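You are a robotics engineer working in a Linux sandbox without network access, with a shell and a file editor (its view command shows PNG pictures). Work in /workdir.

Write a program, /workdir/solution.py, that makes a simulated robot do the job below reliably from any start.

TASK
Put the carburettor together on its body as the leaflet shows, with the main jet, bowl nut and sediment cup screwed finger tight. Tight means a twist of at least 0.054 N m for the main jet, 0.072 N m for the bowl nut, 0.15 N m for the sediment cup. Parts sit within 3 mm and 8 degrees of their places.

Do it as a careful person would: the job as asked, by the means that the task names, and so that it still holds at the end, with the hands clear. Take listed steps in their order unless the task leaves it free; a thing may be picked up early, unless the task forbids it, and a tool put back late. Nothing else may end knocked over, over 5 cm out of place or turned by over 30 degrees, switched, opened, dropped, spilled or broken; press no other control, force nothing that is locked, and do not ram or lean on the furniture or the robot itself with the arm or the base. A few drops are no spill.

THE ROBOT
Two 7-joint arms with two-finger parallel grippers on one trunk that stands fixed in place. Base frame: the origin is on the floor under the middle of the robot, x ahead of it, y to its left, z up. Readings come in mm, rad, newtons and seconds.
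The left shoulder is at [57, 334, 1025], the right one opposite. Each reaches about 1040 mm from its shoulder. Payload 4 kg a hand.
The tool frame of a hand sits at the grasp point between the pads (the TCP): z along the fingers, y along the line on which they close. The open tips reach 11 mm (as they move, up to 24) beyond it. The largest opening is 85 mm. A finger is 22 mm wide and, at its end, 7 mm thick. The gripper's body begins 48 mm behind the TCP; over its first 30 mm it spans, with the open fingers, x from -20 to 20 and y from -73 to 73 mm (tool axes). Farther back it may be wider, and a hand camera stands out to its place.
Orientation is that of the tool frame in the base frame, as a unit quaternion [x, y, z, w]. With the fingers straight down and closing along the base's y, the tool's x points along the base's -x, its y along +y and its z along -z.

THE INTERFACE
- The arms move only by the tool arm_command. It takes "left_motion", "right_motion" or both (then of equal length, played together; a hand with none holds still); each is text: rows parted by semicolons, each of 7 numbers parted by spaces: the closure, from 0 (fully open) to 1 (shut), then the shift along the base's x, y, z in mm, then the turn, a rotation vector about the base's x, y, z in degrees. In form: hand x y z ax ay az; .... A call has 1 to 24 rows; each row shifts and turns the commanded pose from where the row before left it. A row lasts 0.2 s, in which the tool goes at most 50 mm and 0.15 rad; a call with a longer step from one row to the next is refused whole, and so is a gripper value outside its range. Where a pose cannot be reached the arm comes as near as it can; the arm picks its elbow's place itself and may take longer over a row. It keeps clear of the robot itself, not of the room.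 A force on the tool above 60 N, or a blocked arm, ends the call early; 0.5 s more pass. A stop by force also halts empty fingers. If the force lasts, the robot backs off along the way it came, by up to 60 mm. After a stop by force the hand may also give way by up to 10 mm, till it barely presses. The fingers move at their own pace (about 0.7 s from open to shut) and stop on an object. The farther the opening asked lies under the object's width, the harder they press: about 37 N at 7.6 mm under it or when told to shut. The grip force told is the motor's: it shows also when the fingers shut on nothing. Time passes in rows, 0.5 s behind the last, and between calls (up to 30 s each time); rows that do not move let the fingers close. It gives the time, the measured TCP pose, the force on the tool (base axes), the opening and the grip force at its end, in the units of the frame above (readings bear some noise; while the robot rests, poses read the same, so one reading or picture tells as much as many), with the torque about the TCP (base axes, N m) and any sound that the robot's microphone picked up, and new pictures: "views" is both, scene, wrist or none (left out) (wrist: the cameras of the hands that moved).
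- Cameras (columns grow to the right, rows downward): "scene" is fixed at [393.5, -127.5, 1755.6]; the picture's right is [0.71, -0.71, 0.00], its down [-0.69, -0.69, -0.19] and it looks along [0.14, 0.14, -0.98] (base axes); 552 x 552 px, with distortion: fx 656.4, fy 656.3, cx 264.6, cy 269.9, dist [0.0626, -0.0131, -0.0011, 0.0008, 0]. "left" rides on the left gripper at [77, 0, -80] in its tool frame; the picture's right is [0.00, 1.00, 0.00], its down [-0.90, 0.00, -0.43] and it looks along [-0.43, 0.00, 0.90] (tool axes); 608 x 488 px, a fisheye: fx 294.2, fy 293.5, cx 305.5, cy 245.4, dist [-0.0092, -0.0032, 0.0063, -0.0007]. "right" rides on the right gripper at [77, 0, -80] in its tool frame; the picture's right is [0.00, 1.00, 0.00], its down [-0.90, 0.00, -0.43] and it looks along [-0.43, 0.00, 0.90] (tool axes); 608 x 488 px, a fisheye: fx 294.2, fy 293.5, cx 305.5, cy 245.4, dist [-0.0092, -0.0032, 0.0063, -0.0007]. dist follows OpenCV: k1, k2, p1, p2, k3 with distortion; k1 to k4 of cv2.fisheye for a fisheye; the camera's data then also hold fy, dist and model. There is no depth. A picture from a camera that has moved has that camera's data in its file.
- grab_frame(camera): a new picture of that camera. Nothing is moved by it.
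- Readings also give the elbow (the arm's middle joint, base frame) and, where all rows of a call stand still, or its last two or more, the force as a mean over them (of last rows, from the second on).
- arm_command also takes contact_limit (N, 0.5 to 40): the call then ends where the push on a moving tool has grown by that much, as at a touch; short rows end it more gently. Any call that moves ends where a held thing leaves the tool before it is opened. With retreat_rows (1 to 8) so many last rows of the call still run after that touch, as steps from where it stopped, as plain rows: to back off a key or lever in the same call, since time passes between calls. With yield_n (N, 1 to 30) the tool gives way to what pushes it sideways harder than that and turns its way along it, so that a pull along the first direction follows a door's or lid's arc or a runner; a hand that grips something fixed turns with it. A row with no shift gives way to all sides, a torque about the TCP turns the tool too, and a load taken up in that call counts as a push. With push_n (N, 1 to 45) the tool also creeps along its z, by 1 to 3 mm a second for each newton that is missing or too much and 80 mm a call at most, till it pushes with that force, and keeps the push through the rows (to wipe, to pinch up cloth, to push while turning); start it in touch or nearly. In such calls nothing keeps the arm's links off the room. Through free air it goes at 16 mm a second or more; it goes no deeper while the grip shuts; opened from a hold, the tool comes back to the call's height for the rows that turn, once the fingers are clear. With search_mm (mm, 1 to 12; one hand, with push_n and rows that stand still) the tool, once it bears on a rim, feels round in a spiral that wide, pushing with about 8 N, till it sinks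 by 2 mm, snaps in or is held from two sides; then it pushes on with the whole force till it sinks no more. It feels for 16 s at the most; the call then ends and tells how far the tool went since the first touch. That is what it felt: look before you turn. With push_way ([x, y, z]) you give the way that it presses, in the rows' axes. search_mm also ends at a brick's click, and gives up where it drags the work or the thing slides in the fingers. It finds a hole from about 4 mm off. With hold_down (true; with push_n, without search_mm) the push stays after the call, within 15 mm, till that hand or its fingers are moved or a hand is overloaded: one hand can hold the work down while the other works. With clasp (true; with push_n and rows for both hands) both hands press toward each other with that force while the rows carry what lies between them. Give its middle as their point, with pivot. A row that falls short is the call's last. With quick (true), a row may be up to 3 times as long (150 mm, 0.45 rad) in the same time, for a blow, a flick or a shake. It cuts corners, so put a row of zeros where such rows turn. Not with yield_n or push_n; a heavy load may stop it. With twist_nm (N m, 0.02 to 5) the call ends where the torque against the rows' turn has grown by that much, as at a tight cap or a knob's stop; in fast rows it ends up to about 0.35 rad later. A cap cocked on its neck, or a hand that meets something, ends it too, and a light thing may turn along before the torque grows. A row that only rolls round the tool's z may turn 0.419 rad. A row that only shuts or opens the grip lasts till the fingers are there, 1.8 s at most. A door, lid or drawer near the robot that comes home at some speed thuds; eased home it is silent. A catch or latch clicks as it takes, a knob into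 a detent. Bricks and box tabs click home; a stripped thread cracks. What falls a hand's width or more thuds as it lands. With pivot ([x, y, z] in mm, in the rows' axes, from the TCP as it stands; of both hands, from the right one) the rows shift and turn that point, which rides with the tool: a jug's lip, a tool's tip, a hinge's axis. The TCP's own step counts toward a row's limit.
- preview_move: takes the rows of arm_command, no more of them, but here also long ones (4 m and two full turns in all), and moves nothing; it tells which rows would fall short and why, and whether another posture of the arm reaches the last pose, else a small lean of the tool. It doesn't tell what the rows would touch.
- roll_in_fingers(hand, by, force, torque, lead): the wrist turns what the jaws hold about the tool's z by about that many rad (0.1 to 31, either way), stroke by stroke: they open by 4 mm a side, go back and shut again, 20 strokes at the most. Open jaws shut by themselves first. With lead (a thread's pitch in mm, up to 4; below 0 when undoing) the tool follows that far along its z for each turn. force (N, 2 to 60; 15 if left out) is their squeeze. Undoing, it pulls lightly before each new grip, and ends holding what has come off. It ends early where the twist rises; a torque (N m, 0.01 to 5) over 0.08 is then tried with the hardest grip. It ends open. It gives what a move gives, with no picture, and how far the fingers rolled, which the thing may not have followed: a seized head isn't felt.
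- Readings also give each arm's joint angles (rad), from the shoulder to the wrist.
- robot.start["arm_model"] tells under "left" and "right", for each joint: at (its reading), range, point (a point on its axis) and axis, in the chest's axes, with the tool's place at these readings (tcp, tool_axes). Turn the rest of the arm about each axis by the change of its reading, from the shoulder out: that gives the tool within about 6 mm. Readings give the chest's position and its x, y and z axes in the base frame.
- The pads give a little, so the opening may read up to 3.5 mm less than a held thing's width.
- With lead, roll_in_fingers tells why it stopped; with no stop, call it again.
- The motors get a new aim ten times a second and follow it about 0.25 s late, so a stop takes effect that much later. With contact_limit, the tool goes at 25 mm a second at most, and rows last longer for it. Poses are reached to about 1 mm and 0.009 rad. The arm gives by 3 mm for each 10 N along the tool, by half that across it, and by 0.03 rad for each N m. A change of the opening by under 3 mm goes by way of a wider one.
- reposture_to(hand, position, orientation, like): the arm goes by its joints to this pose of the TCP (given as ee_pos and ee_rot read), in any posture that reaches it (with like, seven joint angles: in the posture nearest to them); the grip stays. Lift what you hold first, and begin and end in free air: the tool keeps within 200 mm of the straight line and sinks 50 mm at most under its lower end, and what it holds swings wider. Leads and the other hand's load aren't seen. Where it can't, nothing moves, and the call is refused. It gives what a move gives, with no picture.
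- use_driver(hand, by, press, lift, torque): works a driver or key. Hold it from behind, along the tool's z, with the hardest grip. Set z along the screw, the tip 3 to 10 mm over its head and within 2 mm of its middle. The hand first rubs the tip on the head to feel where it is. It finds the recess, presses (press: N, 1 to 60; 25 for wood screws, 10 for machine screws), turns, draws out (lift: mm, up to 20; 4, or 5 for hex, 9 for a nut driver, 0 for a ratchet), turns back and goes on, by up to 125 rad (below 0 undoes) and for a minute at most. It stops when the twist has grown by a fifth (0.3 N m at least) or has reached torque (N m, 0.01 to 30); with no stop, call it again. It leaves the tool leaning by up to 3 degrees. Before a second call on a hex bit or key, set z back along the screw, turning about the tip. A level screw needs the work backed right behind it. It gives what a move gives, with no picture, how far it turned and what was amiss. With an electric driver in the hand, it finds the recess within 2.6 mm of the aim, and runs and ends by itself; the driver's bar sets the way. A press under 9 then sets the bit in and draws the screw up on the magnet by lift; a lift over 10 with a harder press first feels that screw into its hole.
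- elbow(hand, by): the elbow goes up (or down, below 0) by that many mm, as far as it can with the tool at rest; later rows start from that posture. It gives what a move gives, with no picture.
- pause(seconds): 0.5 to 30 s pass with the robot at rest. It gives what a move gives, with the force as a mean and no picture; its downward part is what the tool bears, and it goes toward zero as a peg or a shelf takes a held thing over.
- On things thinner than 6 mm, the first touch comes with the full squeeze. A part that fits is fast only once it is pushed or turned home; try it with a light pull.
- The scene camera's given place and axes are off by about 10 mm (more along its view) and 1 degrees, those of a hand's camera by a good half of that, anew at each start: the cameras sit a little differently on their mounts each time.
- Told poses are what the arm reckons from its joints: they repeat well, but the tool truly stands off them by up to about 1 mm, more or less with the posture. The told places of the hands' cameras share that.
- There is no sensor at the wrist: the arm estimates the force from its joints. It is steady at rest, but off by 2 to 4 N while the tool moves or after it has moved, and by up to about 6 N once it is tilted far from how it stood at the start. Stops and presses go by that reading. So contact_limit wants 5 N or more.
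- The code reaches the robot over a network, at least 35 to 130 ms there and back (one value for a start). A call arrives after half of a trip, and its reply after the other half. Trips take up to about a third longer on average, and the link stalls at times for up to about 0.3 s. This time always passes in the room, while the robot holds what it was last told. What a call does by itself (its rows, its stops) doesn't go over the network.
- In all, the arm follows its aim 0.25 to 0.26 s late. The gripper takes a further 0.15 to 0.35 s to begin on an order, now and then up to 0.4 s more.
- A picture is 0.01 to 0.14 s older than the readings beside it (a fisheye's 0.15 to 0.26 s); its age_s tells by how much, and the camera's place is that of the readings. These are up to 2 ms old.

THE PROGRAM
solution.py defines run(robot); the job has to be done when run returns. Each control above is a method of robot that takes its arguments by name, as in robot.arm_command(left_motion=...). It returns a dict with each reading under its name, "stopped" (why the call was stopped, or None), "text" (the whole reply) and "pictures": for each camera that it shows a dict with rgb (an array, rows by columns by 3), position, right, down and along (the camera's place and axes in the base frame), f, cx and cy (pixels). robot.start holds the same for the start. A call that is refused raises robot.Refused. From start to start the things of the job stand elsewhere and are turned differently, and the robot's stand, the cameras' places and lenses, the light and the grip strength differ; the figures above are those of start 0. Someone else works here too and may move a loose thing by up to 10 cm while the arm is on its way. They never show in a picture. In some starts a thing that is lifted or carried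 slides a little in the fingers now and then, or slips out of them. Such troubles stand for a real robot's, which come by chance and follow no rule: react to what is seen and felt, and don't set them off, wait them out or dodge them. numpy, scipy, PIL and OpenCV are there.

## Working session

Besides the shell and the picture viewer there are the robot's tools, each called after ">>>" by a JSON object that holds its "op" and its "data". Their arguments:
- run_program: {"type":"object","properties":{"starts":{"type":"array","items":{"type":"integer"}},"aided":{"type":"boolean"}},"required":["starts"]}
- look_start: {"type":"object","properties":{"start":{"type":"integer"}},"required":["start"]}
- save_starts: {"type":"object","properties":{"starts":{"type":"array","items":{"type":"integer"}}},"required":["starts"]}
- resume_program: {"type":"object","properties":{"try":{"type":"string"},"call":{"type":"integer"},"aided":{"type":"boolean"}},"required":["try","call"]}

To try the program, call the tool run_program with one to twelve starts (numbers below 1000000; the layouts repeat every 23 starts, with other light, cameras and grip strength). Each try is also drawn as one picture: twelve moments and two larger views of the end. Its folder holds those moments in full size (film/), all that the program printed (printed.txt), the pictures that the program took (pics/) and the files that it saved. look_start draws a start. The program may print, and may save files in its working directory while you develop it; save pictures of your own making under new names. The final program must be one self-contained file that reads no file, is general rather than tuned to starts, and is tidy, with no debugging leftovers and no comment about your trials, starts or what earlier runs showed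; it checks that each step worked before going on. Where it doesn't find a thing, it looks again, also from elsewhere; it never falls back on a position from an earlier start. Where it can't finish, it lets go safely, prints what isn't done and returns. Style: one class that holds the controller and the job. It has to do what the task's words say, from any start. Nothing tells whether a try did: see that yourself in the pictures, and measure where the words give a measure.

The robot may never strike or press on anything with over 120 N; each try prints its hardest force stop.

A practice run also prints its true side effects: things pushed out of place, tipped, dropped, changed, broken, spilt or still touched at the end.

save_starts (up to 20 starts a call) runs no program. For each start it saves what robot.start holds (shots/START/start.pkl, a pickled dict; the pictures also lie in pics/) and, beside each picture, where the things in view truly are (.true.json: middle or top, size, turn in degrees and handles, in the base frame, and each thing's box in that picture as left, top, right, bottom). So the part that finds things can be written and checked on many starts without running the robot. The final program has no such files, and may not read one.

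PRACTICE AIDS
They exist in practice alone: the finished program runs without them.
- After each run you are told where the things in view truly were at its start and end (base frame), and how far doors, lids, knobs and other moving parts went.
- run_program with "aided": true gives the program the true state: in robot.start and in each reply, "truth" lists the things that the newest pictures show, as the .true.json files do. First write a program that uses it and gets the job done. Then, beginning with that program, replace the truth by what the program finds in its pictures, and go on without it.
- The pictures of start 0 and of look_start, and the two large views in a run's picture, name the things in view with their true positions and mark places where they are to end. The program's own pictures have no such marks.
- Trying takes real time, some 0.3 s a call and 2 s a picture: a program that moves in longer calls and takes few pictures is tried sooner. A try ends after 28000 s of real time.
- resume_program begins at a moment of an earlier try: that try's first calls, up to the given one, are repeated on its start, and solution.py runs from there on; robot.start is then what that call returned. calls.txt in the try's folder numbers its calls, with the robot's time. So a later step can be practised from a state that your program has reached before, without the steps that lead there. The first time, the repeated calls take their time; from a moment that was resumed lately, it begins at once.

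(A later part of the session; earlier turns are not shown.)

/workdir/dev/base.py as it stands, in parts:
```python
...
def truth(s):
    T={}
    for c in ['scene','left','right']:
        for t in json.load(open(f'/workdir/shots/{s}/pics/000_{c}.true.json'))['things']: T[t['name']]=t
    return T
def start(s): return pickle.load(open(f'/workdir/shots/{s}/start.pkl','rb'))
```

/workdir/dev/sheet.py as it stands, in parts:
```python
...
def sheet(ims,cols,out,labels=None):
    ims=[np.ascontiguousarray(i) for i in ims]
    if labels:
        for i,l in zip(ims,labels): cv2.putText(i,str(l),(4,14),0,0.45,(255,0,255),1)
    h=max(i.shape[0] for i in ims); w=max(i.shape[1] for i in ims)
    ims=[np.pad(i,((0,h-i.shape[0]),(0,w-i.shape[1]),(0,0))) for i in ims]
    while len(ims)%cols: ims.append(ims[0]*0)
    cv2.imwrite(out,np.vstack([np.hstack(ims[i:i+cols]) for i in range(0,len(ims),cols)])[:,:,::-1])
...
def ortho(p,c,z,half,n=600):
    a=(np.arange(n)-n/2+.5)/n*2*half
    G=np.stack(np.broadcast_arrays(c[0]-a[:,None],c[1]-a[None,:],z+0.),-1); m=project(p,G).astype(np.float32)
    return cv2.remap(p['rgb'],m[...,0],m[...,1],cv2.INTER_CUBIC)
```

>>> {"op": "resume_program", "data": {"try": "012_start18", "call": 130, "aided": true}}

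```text
start 18: the program crashed; ended at 287 s after 25 calls; force stops 0; side effects: none; picture: runs/025_start18/film.png
truly, at the start (base frame, mm): emulsion tube middle [425.0, -86.0, 750.0], turned 176.0 degrees; float needle middle [362.0, -418.0, 750.0], turned -148.0 degrees; float middle [371.0, -473.0, 748.0], turned 20.0 degrees; hinge pin middle [386.0, -357.0, 755.0], turned -82.0 degrees; bowl seal middle [386.0, -603.0, 759.0], turned -59.0 degrees; float bowl middle [530.0, -653.0, 755.0], turned -161.0 degrees; fibre washer middle [490.0, -183.0, 761.0], turned -86.0 degrees; fuel strainer middle [364.0, -168.0, 751.0], turned 28.0 degrees; cup seal middle [496.0, -262.0, 761.0], turned -86.0 degrees; main jet middle [476.0, -74.0, 754.0], turned 4.0 degrees; bowl nut middle [336.0, -263.0, 745.0], turned -138.0 degrees; sediment cup middle [556.0, -745.0, 756.0], turned 43.0 degrees; seal board middle [386.0, -603.0, 749.0], turned -59.0 degrees; notched rest middle [385.0, -357.0, 747.0], turned -82.0 degrees; jet board middle [465.0, -205.0, 750.0], turned -86.0 degrees; carburettor leaflet middle [690.0, -409.0, 873.0], turned -90.0 degrees
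truly, at the end (base frame, mm): float needle middle [351.0, -424.0, 743.0], turned -57.0 degrees; float middle [371.0, -473.0, 748.0], turned 20.0 degrees; hinge pin middle [386.0, -357.0, 755.0], turned -82.0 degrees; bowl seal middle [386.0, -603.0, 759.0], turned -59.0 degrees; float bowl middle [530.0, -653.0, 755.0], turned -161.0 degrees; fibre washer middle [490.0, -183.0, 761.0], turned -86.0 degrees; fuel strainer middle [364.0, -168.0, 751.0], turned 28.0 degrees; cup seal middle [496.0, -262.0, 761.0], turned -86.0 degrees; main jet middle [505.0, -405.0, 829.0], turned -30.0 degrees; bowl nut middle [336.0, -263.0, 745.0], turned -138.0 degrees; sediment cup middle [556.0, -745.0, 756.0], turned 43.0 degrees; notched rest middle [385.0, -357.0, 747.0], turned -82.0 degrees; carburettor leaflet middle [690.0, -409.0, 873.0], turned -90.0 degrees; jet board middle [465.0, -205.0, 750.0], turned -86.0 degrees; seal board middle [386.0, -603.0, 749.0], turned -59.0 degrees; door lever middle [716.0, 262.0, 1021.0], turned to -0.0 degrees (shut 0.0, open 40.0)
truly, parts that move: door lever turns from 0 (shut) to 40 (open) degrees: -0 at the start, -0 to -0 on the way, -0 at the end
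Traceback (most recent call last):
  File "solution.py", line 6, in run
    x.exact([*(L['seat']+e),740+69.4],[3.9,0,38.4],pose(0)); x.pause(); x.st('at')
    ~~~~~~~^^^^^^^^^^^^^^^^^^^^^^^^^^^^^^^^^^^^^^^^^^^^^^^^
  File "/workdir/dev/proto.py", line 61, in exact
    else: s.rows([[s.g['right'],0,0,0,*np.degrees(0.8*np.cross(arm,[*e[:2],0])/(arm@arm))[:2],0]])
          ~~~~~~^^^^^^^^^^^^^^^^^^^^^^^^^^^^^^^^^^^^^^^^^^^^^^^^^^^^^^^^^^^^^^^^^^^^^^^^^^^^^^^^^^
  File "/workdir/dev/explore.py", line 15, in rows
    s.r=s.robot.arm_command(**{h+'_motion':';'.join(' '.join('%.4f'%v for v in r) for r in rows[i:i+24])},**kw)
        ~~~~~~~~~~~~~~~~~~~^^^^^^^^^^^^^^^^^^^^^^^^^^^^^^^^^^^^^^^^^^^^^^^^^^^^^^^^^^^^^^^^^^^^^^^^^^^^^^^^^^^^
Refused: row 1 steps farther than a row can; nothing moved
```

```bash
cd /workdir; echo "[0,-0.8]" > dev/e.txt
```

```text
(no output)
```

>>> {"op": "resume_program", "data": {"try": "012_start18", "call": 130, "aided": true}}

```text
start 18: the program ran to its end; ended at 289 s after 23 calls; force stops 0; side effects: none; picture: runs/026_start18/film.png
truly, at the start (base frame, mm): emulsion tube middle [425.0, -86.0, 750.0], turned 176.0 degrees; float needle middle [362.0, -418.0, 750.0], turned -148.0 degrees; float middle [371.0, -473.0, 748.0], turned 20.0 degrees; hinge pin middle [386.0, -357.0, 755.0], turned -82.0 degrees; bowl seal middle [386.0, -603.0, 759.0], turned -59.0 degrees; float bowl middle [530.0, -653.0, 755.0], turned -161.0 degrees; fibre washer middle [490.0, -183.0, 761.0], turned -86.0 degrees; fuel strainer middle [364.0, -168.0, 751.0], turned 28.0 degrees; cup seal middle [496.0, -262.0, 761.0], turned -86.0 degrees; main jet middle [476.0, -74.0, 754.0], turned 4.0 degrees; bowl nut middle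 [336.0, -263.0, 745.0], turned -138.0 degrees; sediment cup middle [556.0, -745.0, 756.0], turned 43.0 degrees; seal board middle [386.0, -603.0, 749.0], turned -59.0 degrees; notched rest middle [385.0, -357.0, 747.0], turned -82.0 degrees; jet board middle [465.0, -205.0, 750.0], turned -86.0 degrees; carburettor leaflet middle [690.0, -409.0, 873.0], turned -90.0 degrees
truly, at the end (base frame, mm): float needle middle [351.0, -424.0, 743.0], turned -57.0 degrees; float middle [371.0, -473.0, 748.0], turned 20.0 degrees; hinge pin middle [386.0, -357.0, 755.0], turned -82.0 degrees; bowl seal middle [386.0, -603.0, 759.0], turned -59.0 degrees; float bowl middle [530.0, -653.0, 755.0], turned -161.0 degrees; fibre washer middle [490.0, -183.0, 761.0], turned -86.0 degrees; fuel strainer middle [364.0, -168.0, 751.0], turned 28.0 degrees; cup seal middle [496.0, -262.0, 761.0], turned -86.0 degrees; main jet middle [505.0, -405.0, 829.0], turned -29.0 degrees; bowl nut middle [336.0, -263.0, 745.0], turned -138.0 degrees; sediment cup middle [556.0, -745.0, 756.0], turned 43.0 degrees; notched rest middle [385.0, -357.0, 747.0], turned -82.0 degrees; carburettor leaflet middle [690.0, -409.0, 873.0], turned -90.0 degrees; jet board middle [465.0, -205.0, 750.0], turned -86.0 degrees; seal board middle [386.0, -603.0, 749.0], turned -59.0 degrees; door lever middle [716.0, 262.0, 1021.0], turned to -0.0 degrees (shut 0.0, open 40.0)
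truly, parts that move: door lever turns from 0 (shut) to 40 (open) degrees: -0 at the start, -0 to -0 on the way, -0 at the end
```

```bash
cd /workdir; sed -E 's/T \[.*gap/gap/' dev/drops.txt | grep -v " up "
```

```text
[0.6 0. ]
exact 29 miss [0.06 0.03 0.57] [0.8  0.92 0.23]
293 at [485.7, -404.7, 848.3] psi -0.2 lean 1.2 F [0.8, -0.5, 0.2] gap 0.0 0.2 
   TRUE float needle [351.0, -424.0, 743.0] -57.0 90 [740.0, 746.0]
[-0.6  0. ]
exact 29 miss [-0.13 -0.17  0.29] [-0.11 -0.11  0.34]
293 at [485.0, -405.5, 848.2] psi -0.3 lean 0.6 F [-0.1, -0.4, 0.0] gap 0.0 0.1 
   TRUE float needle [351.0, -424.0, 743.0] -57.0 90 [740.0, 746.0]
[ 0.  -0.8]
exact 17 miss [-0.09 -0.01 -0.25] [0.11 0.69 0.23]
283 at [485.0, -406.0, 847.5] psi -0.2 lean 0.7 F [0.6, -0.1, -1.3] gap 0.0 0.1 
   TRUE float needle [351.0, -424.0, 743.0] -57.0 90 [740.0, 746.0]
```

```bash
cd /workdir; ls; ls dev v | head -100; cat dev/base.py dev/explore.py dev/proto.py
```

```text
dev
pics
runs
shots
solution.py
start0
v
dev:
C15.pkl
C16.pkl
C18.pkl
C9.pkl
__pycache__
ba.py
base.py
bodies.json
bodies.py
drops.txt
e.txt
explore.py
kin.py
meas.py
proto.py
sheet.py
show.py
t1.py

v:
a.png
b.png
c.png
s0.png
sc0.png
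sc1.png
sc2.png
sc3.png
import numpy as np, cv2, json, pickle
from scipy.spatial.transform import Rotation as Rot

def loadpic(path):
    d=json.load(open(path+'.json')); d['rgb']=cv2.imread(path+'.png')[:,:,::-1].copy()
    return d
def camR(p):
    R=np.array([p['right'],p['down'],p['along']],float).T
    u,_,vt=np.linalg.svd(R); return u@vt
def project(p,X,R=None,t=None):
    R=camR(p) if R is None else R; t=np.array(p['position']) if t is None else t
    c=(np.asarray(X,float)-t)@R
    k=p['dist']
    if p['model']=='fisheye':
        r=np.hypot(c[...,0],c[...,1])+1e-9; th=np.arctan2(r,c[...,2]); t2=th*th
        s=th*(1+t2*(k[0]+t2*(k[1]+t2*(k[2]+t2*k[3]))))/r
        x,y=c[...,0]*s,c[...,1]*s
    else:
        x,y=c[...,0]/c[...,2],c[...,1]/c[...,2]; r2=x*x+y*y; s=1+r2*(k[0]+r2*(k[1]+r2*k[4]))
        x,y=x*s+2*k[2]*x*y+k[3]*(r2+2*x*x), y*s+k[2]*(r2+2*y*y)+2*k[3]*x*y
    return np.stack([p['f']*x+p['cx'],p['fy']*y+p['cy']],-1)
def rays(p,uv,R=None):
    R=camR(p) if R is None else R
    uv=np.asarray(uv,float); k=np.array(p['dist'],float)
    x=(uv[...,0]-p['cx'])/p['f']; y=(uv[...,1]-p['cy'])/p['fy']
    if p['model']=='fisheye':
        td=np.hypot(x,y)+1e-9; th=td.copy()
        for _ in range(8):
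            t2=th*th; th=td/(1+t2*(k[0]+t2*(k[1]+t2*(k[2]+t2*k[3]))))
        d=np.stack([x/td*np.sin(th),y/td*np.sin(th),np.cos(th)],-1)
    else:
        a,b=x.copy(),y.copy()
        for _ in range(8):
            r2=a*a+b*b; s=1+r2*(k[0]+r2*(k[1]+r2*k[4]))
            a,b=(x-2*k[2]*a*b-k[3]*(r2+2*a*a))/s,(y-k[2]*(r2+2*b*b)-2*k[3]*a*b)/s
        d=np.stack([a,b,np.ones_like(a)],-1); d/=np.linalg.norm(d,axis=-1,keepdims=True)
    return d@R.T
def hit(p,uv,z,R=None,t=None):
    t=np.array(p['position']) if t is None else t
    d=rays(p,uv,R); return t+d*((z-t[2])/d[...,2:3])
def truth(s):
    T={}
    for c in ['scene','left','right']:
        for t in json.load(open(f'/workdir/shots/{s}/pics/000_{c}.true.json'))['things']: T[t['name']]=t
    return T
def start(s): return pickle.load(open(f'/workdir/shots/{s}/start.pkl','rb'))
import numpy as np, pickle, time, json
from scipy.spatial.transform import Rotation as Rot
def rot(v): return Rot.from_rotvec(v).as_matrix()
def pose(psi,tilt=0):
    "tilt>0: fingers lean toward the camera's side (camera goes up)"
    return rot([0,0,np.radians(psi)])@rot([0,-np.radians(tilt),0])@np.diag([1.,-1,-1])
class X:
    def __init__(s,robot):
        s.robot=robot; s.r=robot.start; s.g={'left':0,'right':0}; s.shots=[]; s.t0=time.time()
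        s.T={t['name']:t for t in robot.start.get('truth',{}).get('things',[])} if isinstance(robot.start.get('truth'),dict) else {t['name']:t for t in robot.start.get('truth',[])}
    def P(s,h='right'): return np.array(s.r[h+'_ee_pos'])
    def R(s,h='right'): return Rot.from_quat(s.r[h+'_ee_rot']).as_matrix()
    def rows(s,rows,h='right',**kw):
        for i in range(0,len(rows),24):
            s.r=s.robot.arm_command(**{h+'_motion':';'.join(' '.join('%.4f'%v for v in r) for r in rows[i:i+24])},**kw)
            if s.r['stopped'] or 'out of reach' in s.r['text']: print('STOP',s.r['stopped'],[l for l in s.r['text'].split('\n') if 'reach' in l]); break
    def go(s,p=None,R=None,h='right',step=45,**kw):
        d=np.zeros(3) if p is None else np.array(p)-s.P(h)
        w=np.zeros(3) if R is None else Rot.from_matrix(R@s.R(h).T).as_rotvec()
        n=int(max(np.linalg.norm(d)/step, np.linalg.norm(w)/0.14))+1
        s.rows([[s.g[h],*(d/n),*np.degrees(w/n)]]*n,h,**kw)
    def pause(s,t=0.5): s.r=s.robot.pause(seconds=t)
    def grip(s,g,h='right'):
        s.g[h]=g; s.rows([[g,0,0,0,0,0,0]],h)
    def state(s,tag='',h='right'):
        r=s.r; print('%.1f/%.1f'%(r['time_s'],time.time()-s.t0),tag,r[h+'_ee_pos'],r[h+'_ee_rot'],'F',r[h+'_wrist_force'],'T',r[h+'_ft_torque'],'gap',r[h+'_finger_gap'],r[h+'_finger_force'],'q',r[h+'_joint angles'])
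    def shot(s,tag,h='right'):
        s.pause(); p=s.robot.grab_frame(camera=h)['pictures'][h]
        p.update(tag=tag,P=s.P(h),R=s.R(h),gap=s.r[h+'_finger_gap'],q=s.r[h+'_joint angles'])
        s.shots.append(p); pickle.dump(s.shots,open('shots.pkl','wb')); s.state(tag,h)
    def psi(s):
        x=s.R()[:,0]; return np.degrees(np.arctan2(x[1],x[0]))
    def turn_home(s):
        q7=s.r['right_joint angles'][6]; n=int(abs(q7)/0.4)+1
        s.rows([[s.g['right'],0,0,0,0,0,-np.degrees(q7)/n]]*n)
    def view(s,target,psi,tilt,dist,tag,el=0):
        "camera's axis (turned by el toward the tcp) through target"
        R=pose(psi,tilt); a=np.radians(25.5+el)
        s.go(np.array(target)-R@(np.array([77,0,-80])+dist*np.array([-np.sin(a),0,np.cos(a)])),R); s.shot(tag)
from explore import *
from kin import Arm
import sys
OFF=np.array([0.1,0.48])
L18=dict(post=(504.84,-405.81),boss=(504.62,-473.81),seat=(489.35,-405.76),tube=(424.7,-87.0),needle=(361.4,-418.9),jet=(476.5,-75.2),nut=(335.8,-264.5),strainer=(364.2,-169.0),cup=(556.1,-745.3),float=(369.9,-473.3),cupseal=(496.0,-263.5),washer=(489.8,-183.8),seal=(386.25,-604.3),bowl=(530.1,-654.3),pin=(385.6,-358))
L={k:np.array(v)+OFF for k,v in L18.items()}
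class Pr(X):
    def __init__(s,robot):
        sys.stdout=open('log.txt','w',buffering=1)
        s.robot=robot; s.r=dict(robot.start); s.g={'left':0,'right':0}; s.shots=[]; s.t0=time.time(); s.n=0
        s.arm=Arm(pickle.load(open('/workdir/shots/18/start.pkl','rb')),'right')
        s.aim=None
    def st(s,tag=''):
        r=s.r; h='right'; R=s.R()
        print('%.0f'%r['time_s'],tag,r[h+'_ee_pos'],'psi %.1f lean %.1f'%(s.psi(),np.degrees(np.arccos(-R[2,2]))),'F',r[h+'_wrist_force'],'T',r[h+'_ft_torque'],'gap',r[h+'_finger_gap'],r[h+'_finger_force'],r['stopped'] or '')
    def say(s):
        print('   TEXT:',' | '.join(l for l in s.r['text'].split('\n') if not l.startswith(('left_','right_','chest','time_s'))))
    def rep(s,p,R):
        az=np.arctan2(p[1]+330,p[0]-60); psi=np.arctan2(R[1,0],R[0,0])
        q,e=s.arm.ik(np.array(p,float),R,[az,0.6,0,1.6,0,1,(psi-az+np.pi)%(2*np.pi)-np.pi])
        s.r=s.robot.reposture_to(hand='right',position=list(map(float,p)),orientation=Rot.from_matrix(R).as_quat().tolist(),like=q.tolist())
    def to(s,xy,h,psi=None,**kw):
        "h: height of closed tips over the table"
        s.go([xy[0],xy[1],764+h],None if psi is None else pose(psi),**kw)
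    def fine(s,xy,tol=0.25):
        for i in range(8):
            d=np.array(xy)-s.P()[:2]
            if np.hypot(*d)<tol: break
            s.rows([[s.g['right'],*(d*0.8),0,0,0,0]])
    def over(s,xy,psi,h=150):
        if s.P()[2]<764+h-5: s.to(s.P(),h)
        s.rep([xy[0],xy[1],764+h],pose(psi))
    def gap(s,w): s.grip(float(np.clip(1-w/85,0,1)))
    def down(s,d,lim=6,**kw):
        n=int(abs(d)/2)+1; s.rows([[s.g['right'],0,0,-d/n,0,0,0]]*n,contact_limit=lim,**kw)
    def pic(s,tag,names=()):
        s.pause(); g=s.robot.grab_frame(camera='right'); p=g['pictures']['right']
        p.update(tag=tag,P=s.P(),R=s.R(),gap=s.r['right_finger_gap']); s.shots.append(p); pickle.dump(s.shots,open('shots.pkl','wb')); s.st(tag)
        for t in g.get('truth',[]):
            if any(n==t['name'] for n in names): print('   TRUE',t['name'],t['centre'],t['yaw'],t['tilt'],t['foot_top_z'])
    def pick(s,xy,psi,h,open_,close,name):
        s.over(xy,psi); s.gap(open_); s.to(xy,h+25,psi); s.to(xy,h); s.fine(xy); s.pic('at',[name]); s.gap(close); s.pic('shut',[name]); s.to(xy,h+40); s.pic('up',[name])
    def exact(s,target,local,R,tol=0.12,ztol=0.35,n=60):
        "bring the tool point local to target by trying nearby aims"
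        rng=np.random.default_rng(1); target=np.array(target,float); local=np.array(local,float)
        aim=np.zeros(6); mean=np.zeros(6)
        for i in range(n):
            e=target-(s.P()+s.R()@local); w=Rot.from_matrix(R@s.R().T).as_rotvec()
            if np.hypot(*e[:2])<tol and abs(e[2])<ztol: break
            mean+=(aim+np.r_[e-np.cross(w,s.R()@local),np.degrees(w)]-mean)/(i+1)
            new=mean+(i>0)*rng.uniform(-1,1,6)*[.4,.4,.2,.1,.1,.3]
            s.rows([[s.g['right'],*(new-aim)]]); aim=new
        print('exact',i,e.round(2),np.degrees(w).round(2))
    def exact(s,target,local,R,tol=0.12,n=30):
        target=np.array(target,float); local=np.array(local,float)
        for i in range(n):
            arm=s.R()@local; e=target-(s.P()+arm); w=Rot.from_matrix(R@s.R().T).as_rotvec()
            if np.hypot(*e[:2])<tol and abs(e[2])<0.6: break
            e0=target-s.P()-R@local
            if np.hypot(*e0[:2])>0.8 or abs(e0[2])>0.6: s.rows([[s.g['right'],*(0.7*e0*[1,1,abs(e0[2])>0.6]),0,0,0]])
            else: s.rows([[s.g['right'],0,0,0,*np.degrees(0.8*np.cross(arm,[*e[:2],0])/(arm@arm))[:2],0]])
        print('exact',i,'miss',(-e).round(2),np.degrees(w).round(2))
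```

```bash
cd /workdir; cat dev/kin.py dev/meas.py dev/sheet.py dev/show.py; cat dev/ba.py | head -150
```

```text
from base import *
def rot(v): return Rot.from_rotvec(v).as_matrix()
def down(yaw,tilt=0):
    return rot([0,0,np.radians(yaw)])@rot([0,-np.radians(tilt),0])@np.diag([-1.,1,-1])
class Arm:
    def __init__(s,st,h):
        m=st['arm_model'][h]; s.at=np.array(m['at']); s.rng=np.array(m['range'])
        C=np.array(st['chest axes']).T; c=np.array(st['chest position'])
        s.pt=np.array(m['point'])@C.T+c; s.ax=np.array(m['axis'])@C.T; s.ax/=np.linalg.norm(s.ax,axis=1)[:,None]
        s.tcp=C@m['tcp']+c; s.R=C@np.array(m['tool_axes']).T
    def fk(s,q):
        Rs=Rot.from_rotvec(s.ax*(np.array(q)-s.at)[:,None]).as_matrix()
        R=np.eye(3); t=np.zeros(3); P=[];A=[]
        for i in range(7):
            P.append(R@s.pt[i]+t); A.append(R@s.ax[i])
            t=R@(s.pt[i]-Rs[i]@s.pt[i])+t; R=R@Rs[i]
        return R@s.tcp+t,R@s.R,np.array(P),np.array(A)
    def ik(s,p,R,q,n=200):
        q=np.array(q,float)
        for _ in range(n):
            t,Q,P,A=s.fk(q); e=np.r_[p-t,300*Rot.from_matrix(R@Q.T).as_rotvec()]
            if np.linalg.norm(e)<0.05: break
            J=np.vstack([np.cross(A,t-P).T,300*A.T])
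            dq=J.T@np.linalg.solve(J@J.T+100*np.eye(6),e)
            q=np.clip(q+dq/max(1,abs(dq).max()/0.2),s.rng[:,0],s.rng[:,1])
        return q,np.linalg.norm(e)
if __name__=='__main__':
    for k in (0,4):
      st=start(k)
      for h in ('left','right'):
        a=Arm(st,h); print(k,h,a.at, a.pt.round(1).tolist(), a.ax.round(3).tolist())
    st=start(0); a=Arm(st,'right')
    print(a.fk([0.258, 1.414, -1.794, 0.599, 1.676, 1.735, 3.061])[0],'vs 681.9, 12.8, 874.7')
    print(a.fk([0.421, 0.859, 0.096, 1.749, 0.581, -0.869, 2.779])[0],'vs 720 50 950')
    t,Q,P,A=a.fk(np.zeros(7)); print(t,Q,P.round(1),A.round(3))
    for z in (770,830,860,900):
        for r in range(700,760,5):
            q,e=a.ik(np.array([60+r*np.cos(.4),-330+r*np.sin(.4),z]),down(0),a.at)
            if e>0.5: print(z,r,e,q.round(2)); break
    for k in range(23): print(k,start(k)['right_joint angles'],start(k)['left_joint angles'])
from sheet import *
from scipy.optimize import minimize
from scipy.ndimage import map_coordinates, maximum_filter
def grads(p,s=0.7):
    if 'G' not in p:
        L=cv2.GaussianBlur(p["rgb"].astype(np.float32),(0,0),s)/130
        p['G']=np.dstack([cv2.Sobel(L,-1,1,0)/8,cv2.Sobel(L,-1,0,1)/8])
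    return p['G']
def samp(G,uv):
    sh=uv.shape[:-1]; uv=uv.reshape(-1,2).astype(np.float32); n=len(uv); pad=(-n)%1000
    uv=np.pad(uv,((0,pad),(0,0))).reshape(-1,1000,2)
    o=np.concatenate([cv2.remap(np.ascontiguousarray(G[...,i:i+3]),uv[...,0],uv[...,1],cv2.INTER_CUBIC) for i in range(0,G.shape[2],3)],-1)
    return o.reshape(-1,G.shape[2])[:n].reshape(*sh,-1)
def energy(C,X,T):
    e=0
    for p in C:
        uv=project(p,X); t=project(p,X+0.05*T)-uv; t/=np.linalg.norm(t,axis=-1,keepdims=True)
        g=samp(grads(p),uv); gn=np.linalg.norm(g[...,:3]*t[...,1:]-g[...,3:]*t[...,:1],axis=-1); gt=np.linalg.norm(g[...,:3]*t[...,:1]+g[...,3:]*t[...,1:],axis=-1)
        e=e+np.sqrt(gn+0.002)-np.sqrt(gt+0.002)
    return e.mean(-1)/len(C)
A=np.linspace(0,2*np.pi,48,endpoint=False); CS=np.stack([np.cos(A),np.sin(A),0*A],-1); TN=np.stack([-np.sin(A),np.cos(A),0*A],-1)
def fitcircle(C,c,r):
    f=lambda x:-energy(C,x[:3]+x[3]*CS,TN)
    x0=np.r_[c,r]; best=None
    o=minimize(f,x0,method='Nelder-Mead',options=dict(initial_simplex=np.vstack([x0,x0+0.5*np.eye(4)]),xatol=.01,fatol=1e-5))
    return o.x.round(2),round(-o.fun,3)
def profile(C,c,rs,zs,out=None,n=12):
    X=np.array([c[0],c[1],0])+rs[None,:,None,None]*CS+zs[:,None,None,None]*np.array([0,0,1.])
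    E=energy(C,X,TN)
    pk=np.argwhere((E==maximum_filter(E,5))); pk=sorted(pk,key=lambda a:-E[tuple(a)])[:n]
    print([(round(float(rs[j]),1),round(float(zs[i]),1),round(float(E[i,j]),2)) for i,j in pk])
    return E
def tri(C,uvs):
    A=np.zeros((3,3)); b=np.zeros(3)
    for p,u in zip(C,uvs):
        d=rays(p,u); M=np.eye(3)-np.outer(d,d); A+=M; b+=M@p['position']
    return np.linalg.solve(A,b)
def fitline(C,a,b):
    a=np.array(a,float);b=np.array(b,float); T=(b-a)/np.linalg.norm(b-a); n1=np.cross(T,[0,0,1.]) if abs(T[2])<.5 else np.array([1.,0,0]); n2=np.cross(T,n1)
    X=a+np.linspace(0,1,20)[:,None]*(b-a); g=np.arange(-3,3.01,.1)
    E=energy(C,X+g[:,None,None,None]*n1+g[None,:,None,None]*n2,T); i,j=np.unravel_index(E.argmax(),E.shape)
    return ((a+b)/2+g[i]*n1+g[j]*n2).round(2),E.max().round(3)
def rot(v): return Rot.from_rotvec(v).as_matrix()
def corrected(S,x):
    out=[]
    for s in S:
        p=dict(s); R=s['R']@rot(x[:3])@s['R'].T@camR(s); t=np.array(s['position'])+s['R']@x[3:6]
        p.update(right=R[:,0],down=R[:,1],along=R[:,2],position=t); out.append(p)
    return out
X18=np.r_[np.radians([-0.02,0.08,-0.09]),-3.7,-5.07,1.65]
import sys,pickle,cv2,numpy as np
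def sheet(ims,cols,out,labels=None):
    ims=[np.ascontiguousarray(i) for i in ims]
    if labels:
        for i,l in zip(ims,labels): cv2.putText(i,str(l),(4,14),0,0.45,(255,0,255),1)
    h=max(i.shape[0] for i in ims); w=max(i.shape[1] for i in ims)
    ims=[np.pad(i,((0,h-i.shape[0]),(0,w-i.shape[1]),(0,0))) for i in ims]
    while len(ims)%cols: ims.append(ims[0]*0)
    cv2.imwrite(out,np.vstack([np.hstack(ims[i:i+cols]) for i in range(0,len(ims),cols)])[:,:,::-1])
def zoom(im,c,r,k):
    M=np.float32([[k,0,(r-c[0])*k],[0,k,(r-c[1])*k]]); return cv2.warpAffine(im,M,(int(2*r*k),int(2*r*k)),flags=cv2.INTER_CUBIC)
from base import *
def virtual(p,target,half,n=600,up=(0,0,1)):
    "pinhole crop looking at target, half = half width in mm at the target"
    t=np.array(p['position'],float); z=np.array(target)-t; D=np.linalg.norm(z); z/=D
    x=np.cross(z,up); 
    if np.linalg.norm(x)<0.05: x=np.cross(z,(1,0,0))
    x/=np.linalg.norm(x); y=np.cross(z,x)
    a=(np.arange(n)-n/2+.5)/n*2*half
    G=np.array(target)+a[None,:,None]*x+a[:,None,None]*y
    m=project(p,G).astype(np.float32)
    im=cv2.remap(p['rgb'],m[...,0],m[...,1],cv2.INTER_CUBIC)
    def pr(X):
        d=np.asarray(X,float)-t; s=D/(d@z); return np.stack([(d@x*s/half+1)*n/2-.5,(d@y*s/half+1)*n/2-.5],-1)
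    return im,pr
def draw(im,uv,col=(255,0,0)):
    for u in np.reshape(uv,(-1,2)):
        if np.isfinite(u).all() and abs(u).max()<5000: cv2.circle(im,(int(u[0]*16),int(u[1]*16)),12,col,-1,cv2.LINE_AA,4)
def ortho(p,c,z,half,n=600):
    a=(np.arange(n)-n/2+.5)/n*2*half
    G=np.stack(np.broadcast_arrays(c[0]-a[:,None],c[1]-a[None,:],z+0.),-1); m=project(p,G).astype(np.float32)
    return cv2.remap(p['rgb'],m[...,0],m[...,1],cv2.INTER_CUBIC)
from sheet import *
import sys
S=pickle.load(open(sys.argv[1]+'/shots.pkl','rb'))
half=float(sys.argv[2]) if len(sys.argv)>2 else 40
if len(sys.argv)>3: S=[S[int(i)] for i in sys.argv[3].split(',')]
n=380 if len(S)>6 else 500
ims=[virtual(p,p['P']+p['R']@[3,4,22],half,n,up=tuple(-p['R'][:,2]))[0] for p in S]
sheet(ims,4 if len(S)>6 else 3,'/workdir/v/a.png',[p['tag'] for p in S])
from base import *
from scipy.optimize import least_squares
from scipy.sparse import lil_matrix
import sys
def rot(v): return Rot.from_rotvec(v).as_matrix()
def tracks(S):
    sift=cv2.SIFT_create(contrastThreshold=0.015, enable_precise_upscale=True); F=[]
    for s in S:
        g=cv2.cvtColor(s['rgb'],cv2.COLOR_RGB2GRAY); m=np.zeros_like(g); cv2.circle(m,(305,245),300,255,-1); m[285:,:]=0; m[285:400,225:410]=255
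        k,d=sift.detectAndCompute(g,m); F.append((np.array([a.pt for a in k]),d))
    par={}
    def find(a):
        while par.setdefault(a,a)!=a: a=par[a]
        return a
    bf=cv2.BFMatcher()
    for i in range(len(S)):
        for j in range(i):
            ms=[a for a,b in bf.knnMatch(F[i][1],F[j][1],k=2) if a.distance<0.7*b.distance]
            if not ms: continue
            a=np.array([m.queryIdx for m in ms]); b=np.array([m.trainIdx for m in ms])
            da=rays(S[i],F[i][0][a]); db=rays(S[j],F[j][0][b]); t=np.array(S[j]['position'])-S[i]['position']
            n=np.cross(da,db); ok=abs(n@t)/np.linalg.norm(n,axis=1)<14
            for x,y in zip(a[ok],b[ok]): par[find((i,x))]=find((j,y))
    T={}
    for a in list(par): T.setdefault(find(a),[]).append(a)
    obs=[];X=[]
    for t in T.values():
        if len(t)<4 or len({a[0] for a in t})<len(t): continue
        A=np.zeros((3,3)); b=np.zeros(3)
        for i,k in t:
            d=rays(S[i],F[i][0][k]); M=np.eye(3)-np.outer(d,d); A+=M; b+=M@S[i]['position']
        x=np.linalg.solve(A,b)
        if not 720<x[2]<1000: continue
        if max(np.linalg.norm(project(S[i],x)-F[i][0][k]) for i,k in t)>25: continue
        for i,k in t: obs.append((i,len(X),*F[i][0][k]))
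        X.append(x)
    return np.array(obs),np.array(X)
def solve(S,obs,X,intr=False,sp=0.3,sr=0.001):
    n=len(S); I=obs[:,0].astype(int); J=obs[:,1].astype(int)
    def cams(x):
        out=[]
        for i,s in enumerate(S):
            e=x[12+6*i:18+6*i]; p=dict(s)
            R=rot(e[:3])@s['R']@rot(x[:3])@s['R'].T@camR(s); t=np.array(s['position'])+s['R']@x[3:6]+e[3:]
            p.update(right=R[:,0],down=R[:,1],along=R[:,2],position=t,f=s['f']*(1+x[6]),fy=s['fy']*(1+x[6]+x[9]),cx=s['cx']+x[7],cy=s['cy']+x[8],dist=np.array(s['dist'])+[x[10],x[11],0,0]); out.append(p)
        return out
    k=12+6*n
    def f(x):
        C=cams(x); P=x[k:].reshape(-1,3); r=np.zeros((len(obs),2))
        for i in range(n): r[I==i]=project(C[i],P[J[I==i]])-obs[I==i,2:]
        return np.r_[r.ravel()/0.4,x[:6]/[.02,.02,.02,10,10,10],x[6:12]/(np.array([.02,5,5,.01,.02,.02])*(1 if intr else 1e-4)),(x[12:k].reshape(-1,6)/[sr,sr,sr,sp,sp,sp]).ravel()]
    x=np.r_[np.zeros(k),X.ravel()]
    Sp=lil_matrix((2*len(obs)+k,len(x)),dtype=int)
    for o in range(len(obs)):
        Sp[2*o:2*o+2,:12]=1; Sp[2*o:2*o+2,12+6*I[o]:18+6*I[o]]=1; Sp[2*o:2*o+2,k+3*J[o]:k+3*J[o]+3]=1
    for i in range(k): Sp[2*len(obs)+i,i]=1
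    from scipy.optimize._numdiff import approx_derivative, group_columns
    import scipy.sparse as sps, scipy.sparse.linalg as spl
    g=group_columns(Sp)
    for it in range(14):
        r=f(x); Jm=approx_derivative(f,x,method='2-point',abs_step=1e-6,sparsity=(Sp,g))
        w=np.ones(len(r)); e=np.linalg.norm(r[:2*len(obs)].reshape(-1,2),axis=1); c=max(1.5,20*0.6**it); w[:2*len(obs)]=np.repeat(1/(1+(e/c)**2),2)
        H=(Jm.T@sps.diags(w)@Jm+1e-6*sps.eye(len(x))).tocsc(); x=x-spl.spsolve(H,Jm.T@(w*r))
    print('median px',np.median(e)*0.4,'rot deg',np.degrees(x[:3]).round(2),'t',x[3:6].round(2),'intr',x[6:12].round(4))
    return x,cams(x),x[k:].reshape(-1,3),x[12:k].reshape(-1,6)
if __name__=='__main__':
    S=pickle.load(open(sys.argv[1]+'/shots.pkl','rb')); S=[S[0]]+S[10:]
    for s in S[:6]: print((s['R'].T@(s['position']-s['P'])).round(2),(s['R'].T@camR(s))[:,2].round(4))
    obs,X=tracks(S); print(len(obs),len(X))
    solve(S,obs,X,True)
    x,C,X,E=solve(S,obs,X)
    for s,e in zip(S,E): print(s['tag'],np.degrees(e[:3]).round(2),e[3:].round(2))
    print(np.sort(X[:,2][X[:,2]<750]).round(1))
    pickle.dump(C,open('C18.pkl','wb'))
```

View /workdir/start0/pics/000_scene.png

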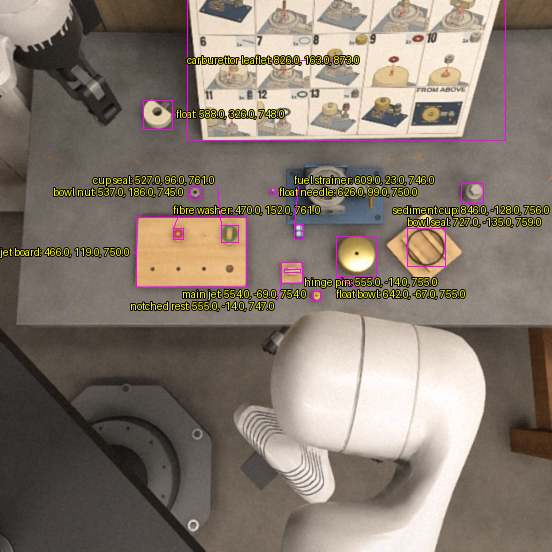

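View /workdir/start0/pics/000_right.png

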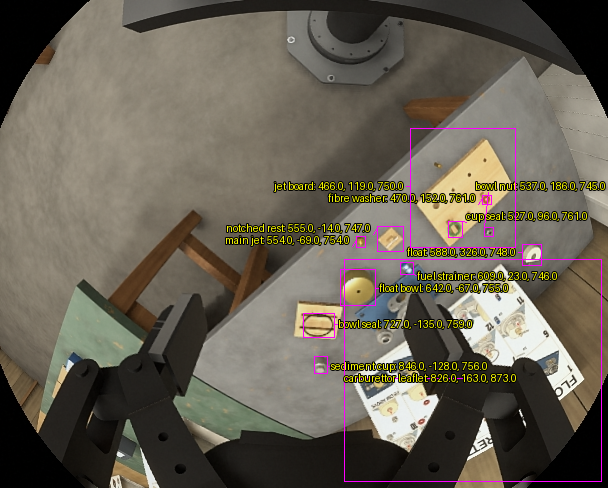

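```bash
cd /workdir; ls runs; cat dev/bodies.json | head -c 1500; echo; cat > dev/t2.py <<'E'
from base import *
for s in range(23):
    T=truth(s)
    if s==0: print([ (k,T[k]) for k in T][:3]); print(list(T))
E
python dev/t2.py
```

```text
003_start0
004_start18
005_start15
005_start16
005_start18
005_start9
006_start18
007_start18
008_start18
009_start18
010_start18
011_start18
012_start18
013_start18
014_start18
015_start18
016_start18
017_start18
018_start18
019_start18
020_start18
021_start18
022_start18
023_start18
024_start18
025_start18
026_start18
{"0": [643.9677734375, 61.2164306640625, -112.79651641845703], "1": [727.5000610351562, -80.9998779296875, -45.0], "2": [692.7500610351562, 25.7501220703125, -45.0], "3": [692.25, -45.24993896484375, -45.0], "4": [406.5, -522.0, -90.0], "5": [696.75, -41.24993896484375, -45.0], "6": [407.5842590332031, -172.14605712890625, -90.48969268798828], "7": [405.5, -523.0, -90.0], "8": [383.1259765625, -605.001708984375, -61.032339096069336], "9": [509.0, -422.0, -90.0], "10": [691.7500610351562, -48.2498779296875, -45.0], "11": [405.0, -472.0, -90.0], "12": [691.5000610351562, -117.4998779296875, -45.0], "13": [690.5000610351562, -47.9998779296875, -45.0], "14": [697.0, -40.49993896484375, -45.0], "15": [458.900634765625, -121.3779296875, -89.5303730070591], "16": [456.0, -472.0, -90.0], "17": [691.7500610351562, -46.75, -45.0], "18": [511.61846923828125, -421.49664306640625, -90.5025863647461], "19": [489.545654296875, -169.16265869140625, -100.88552856445312], "20": [406.9999694824219, -521.5, -90.0], "21": [455.0, -472.5, -90.0], "22": [691.7500610351562, -44.7498779296875, -45.0]}
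[('emulsion tube', {'name': 'emulsion tube', 'centre': [422.0, 52.0, 750.0], 'size': [6.0, 6.0, 20.0], 'yaw': -122.0, 'tilt': 0, 'foot_top_z': [740.0, 760.0]}), ('float needle', {'name': 'float needle', 'centre': [626.0, 99.0, 750.0], 'size': [6.0, 6.0, 20.0], 'yaw': 8.0, 'tilt': 0, 'foot_top_z': [740.0, 760.0]}), ('float', {'name': 'float', 'centre': [588.0, 326.0, 748.0], 'size': [46.0, 46.0, 16.0], 'yaw': 97.0, 'tilt': 0, 'foot_top_z': [740.0, 756.0], 'box': [522, 244, 541, 265]})]
['emulsion tube', 'float needle', 'float', 'hinge pin', 'bowl seal', 'float bowl', 'fibre washer', 'fuel strainer', 'cup seal', 'main jet', 'bowl nut', 'sediment cup', 'jet board', 'notched rest', 'carburettor leaflet']
```

```bash
cd /workdir; cat > dev/t2.py <<'E'
from base import *
from sheet import *
B=json.load(open('dev/bodies.json'))
ims=[]
for s in range(23):
    T=truth(s); L=T['carburettor leaflet']; 
    yaw=-45 if s in (0,1,2,3,5,10,12,13,14,17,22) else -90
    c,sn=np.cos(np.radians(yaw)),np.sin(np.radians(yaw)); M=np.array([[c,sn],[-sn,c]])
    P=np.array([M@(np.array(t['centre'][:2])-B[str(s)][:2]) for n,t in T.items() if 'leaf' not in n])
    print(s,len(T),'leaf',(M@(np.array(L['centre'][:2])-B[str(s)][:2])).round(),L['yaw'],'x',P[:,0].min().round(),P[:,0].max().round(),'y',P[:,1].min().round(),P[:,1].max().round())
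    if s in (0,1,2,4,6,9,12,15):
        st=start(s); p=st['pictures']['scene']
        ims.append(ortho(p,(500,-200),740,650,400))
sheet(ims,4,'v/a.png')
print(start(0)['pictures']['right'].keys())
E
PYTHONPATH=dev python dev/t2.py
```

```text
Traceback (most recent call last):
  File "/workdir/dev/t2.py", line 1, in <module>
    from base import *
  File "/workdir/dev/base.py", line 1, in <module>
    import numpy as np, cv2, json, pickle
ModuleNotFoundError: No module named 'cv2'
```

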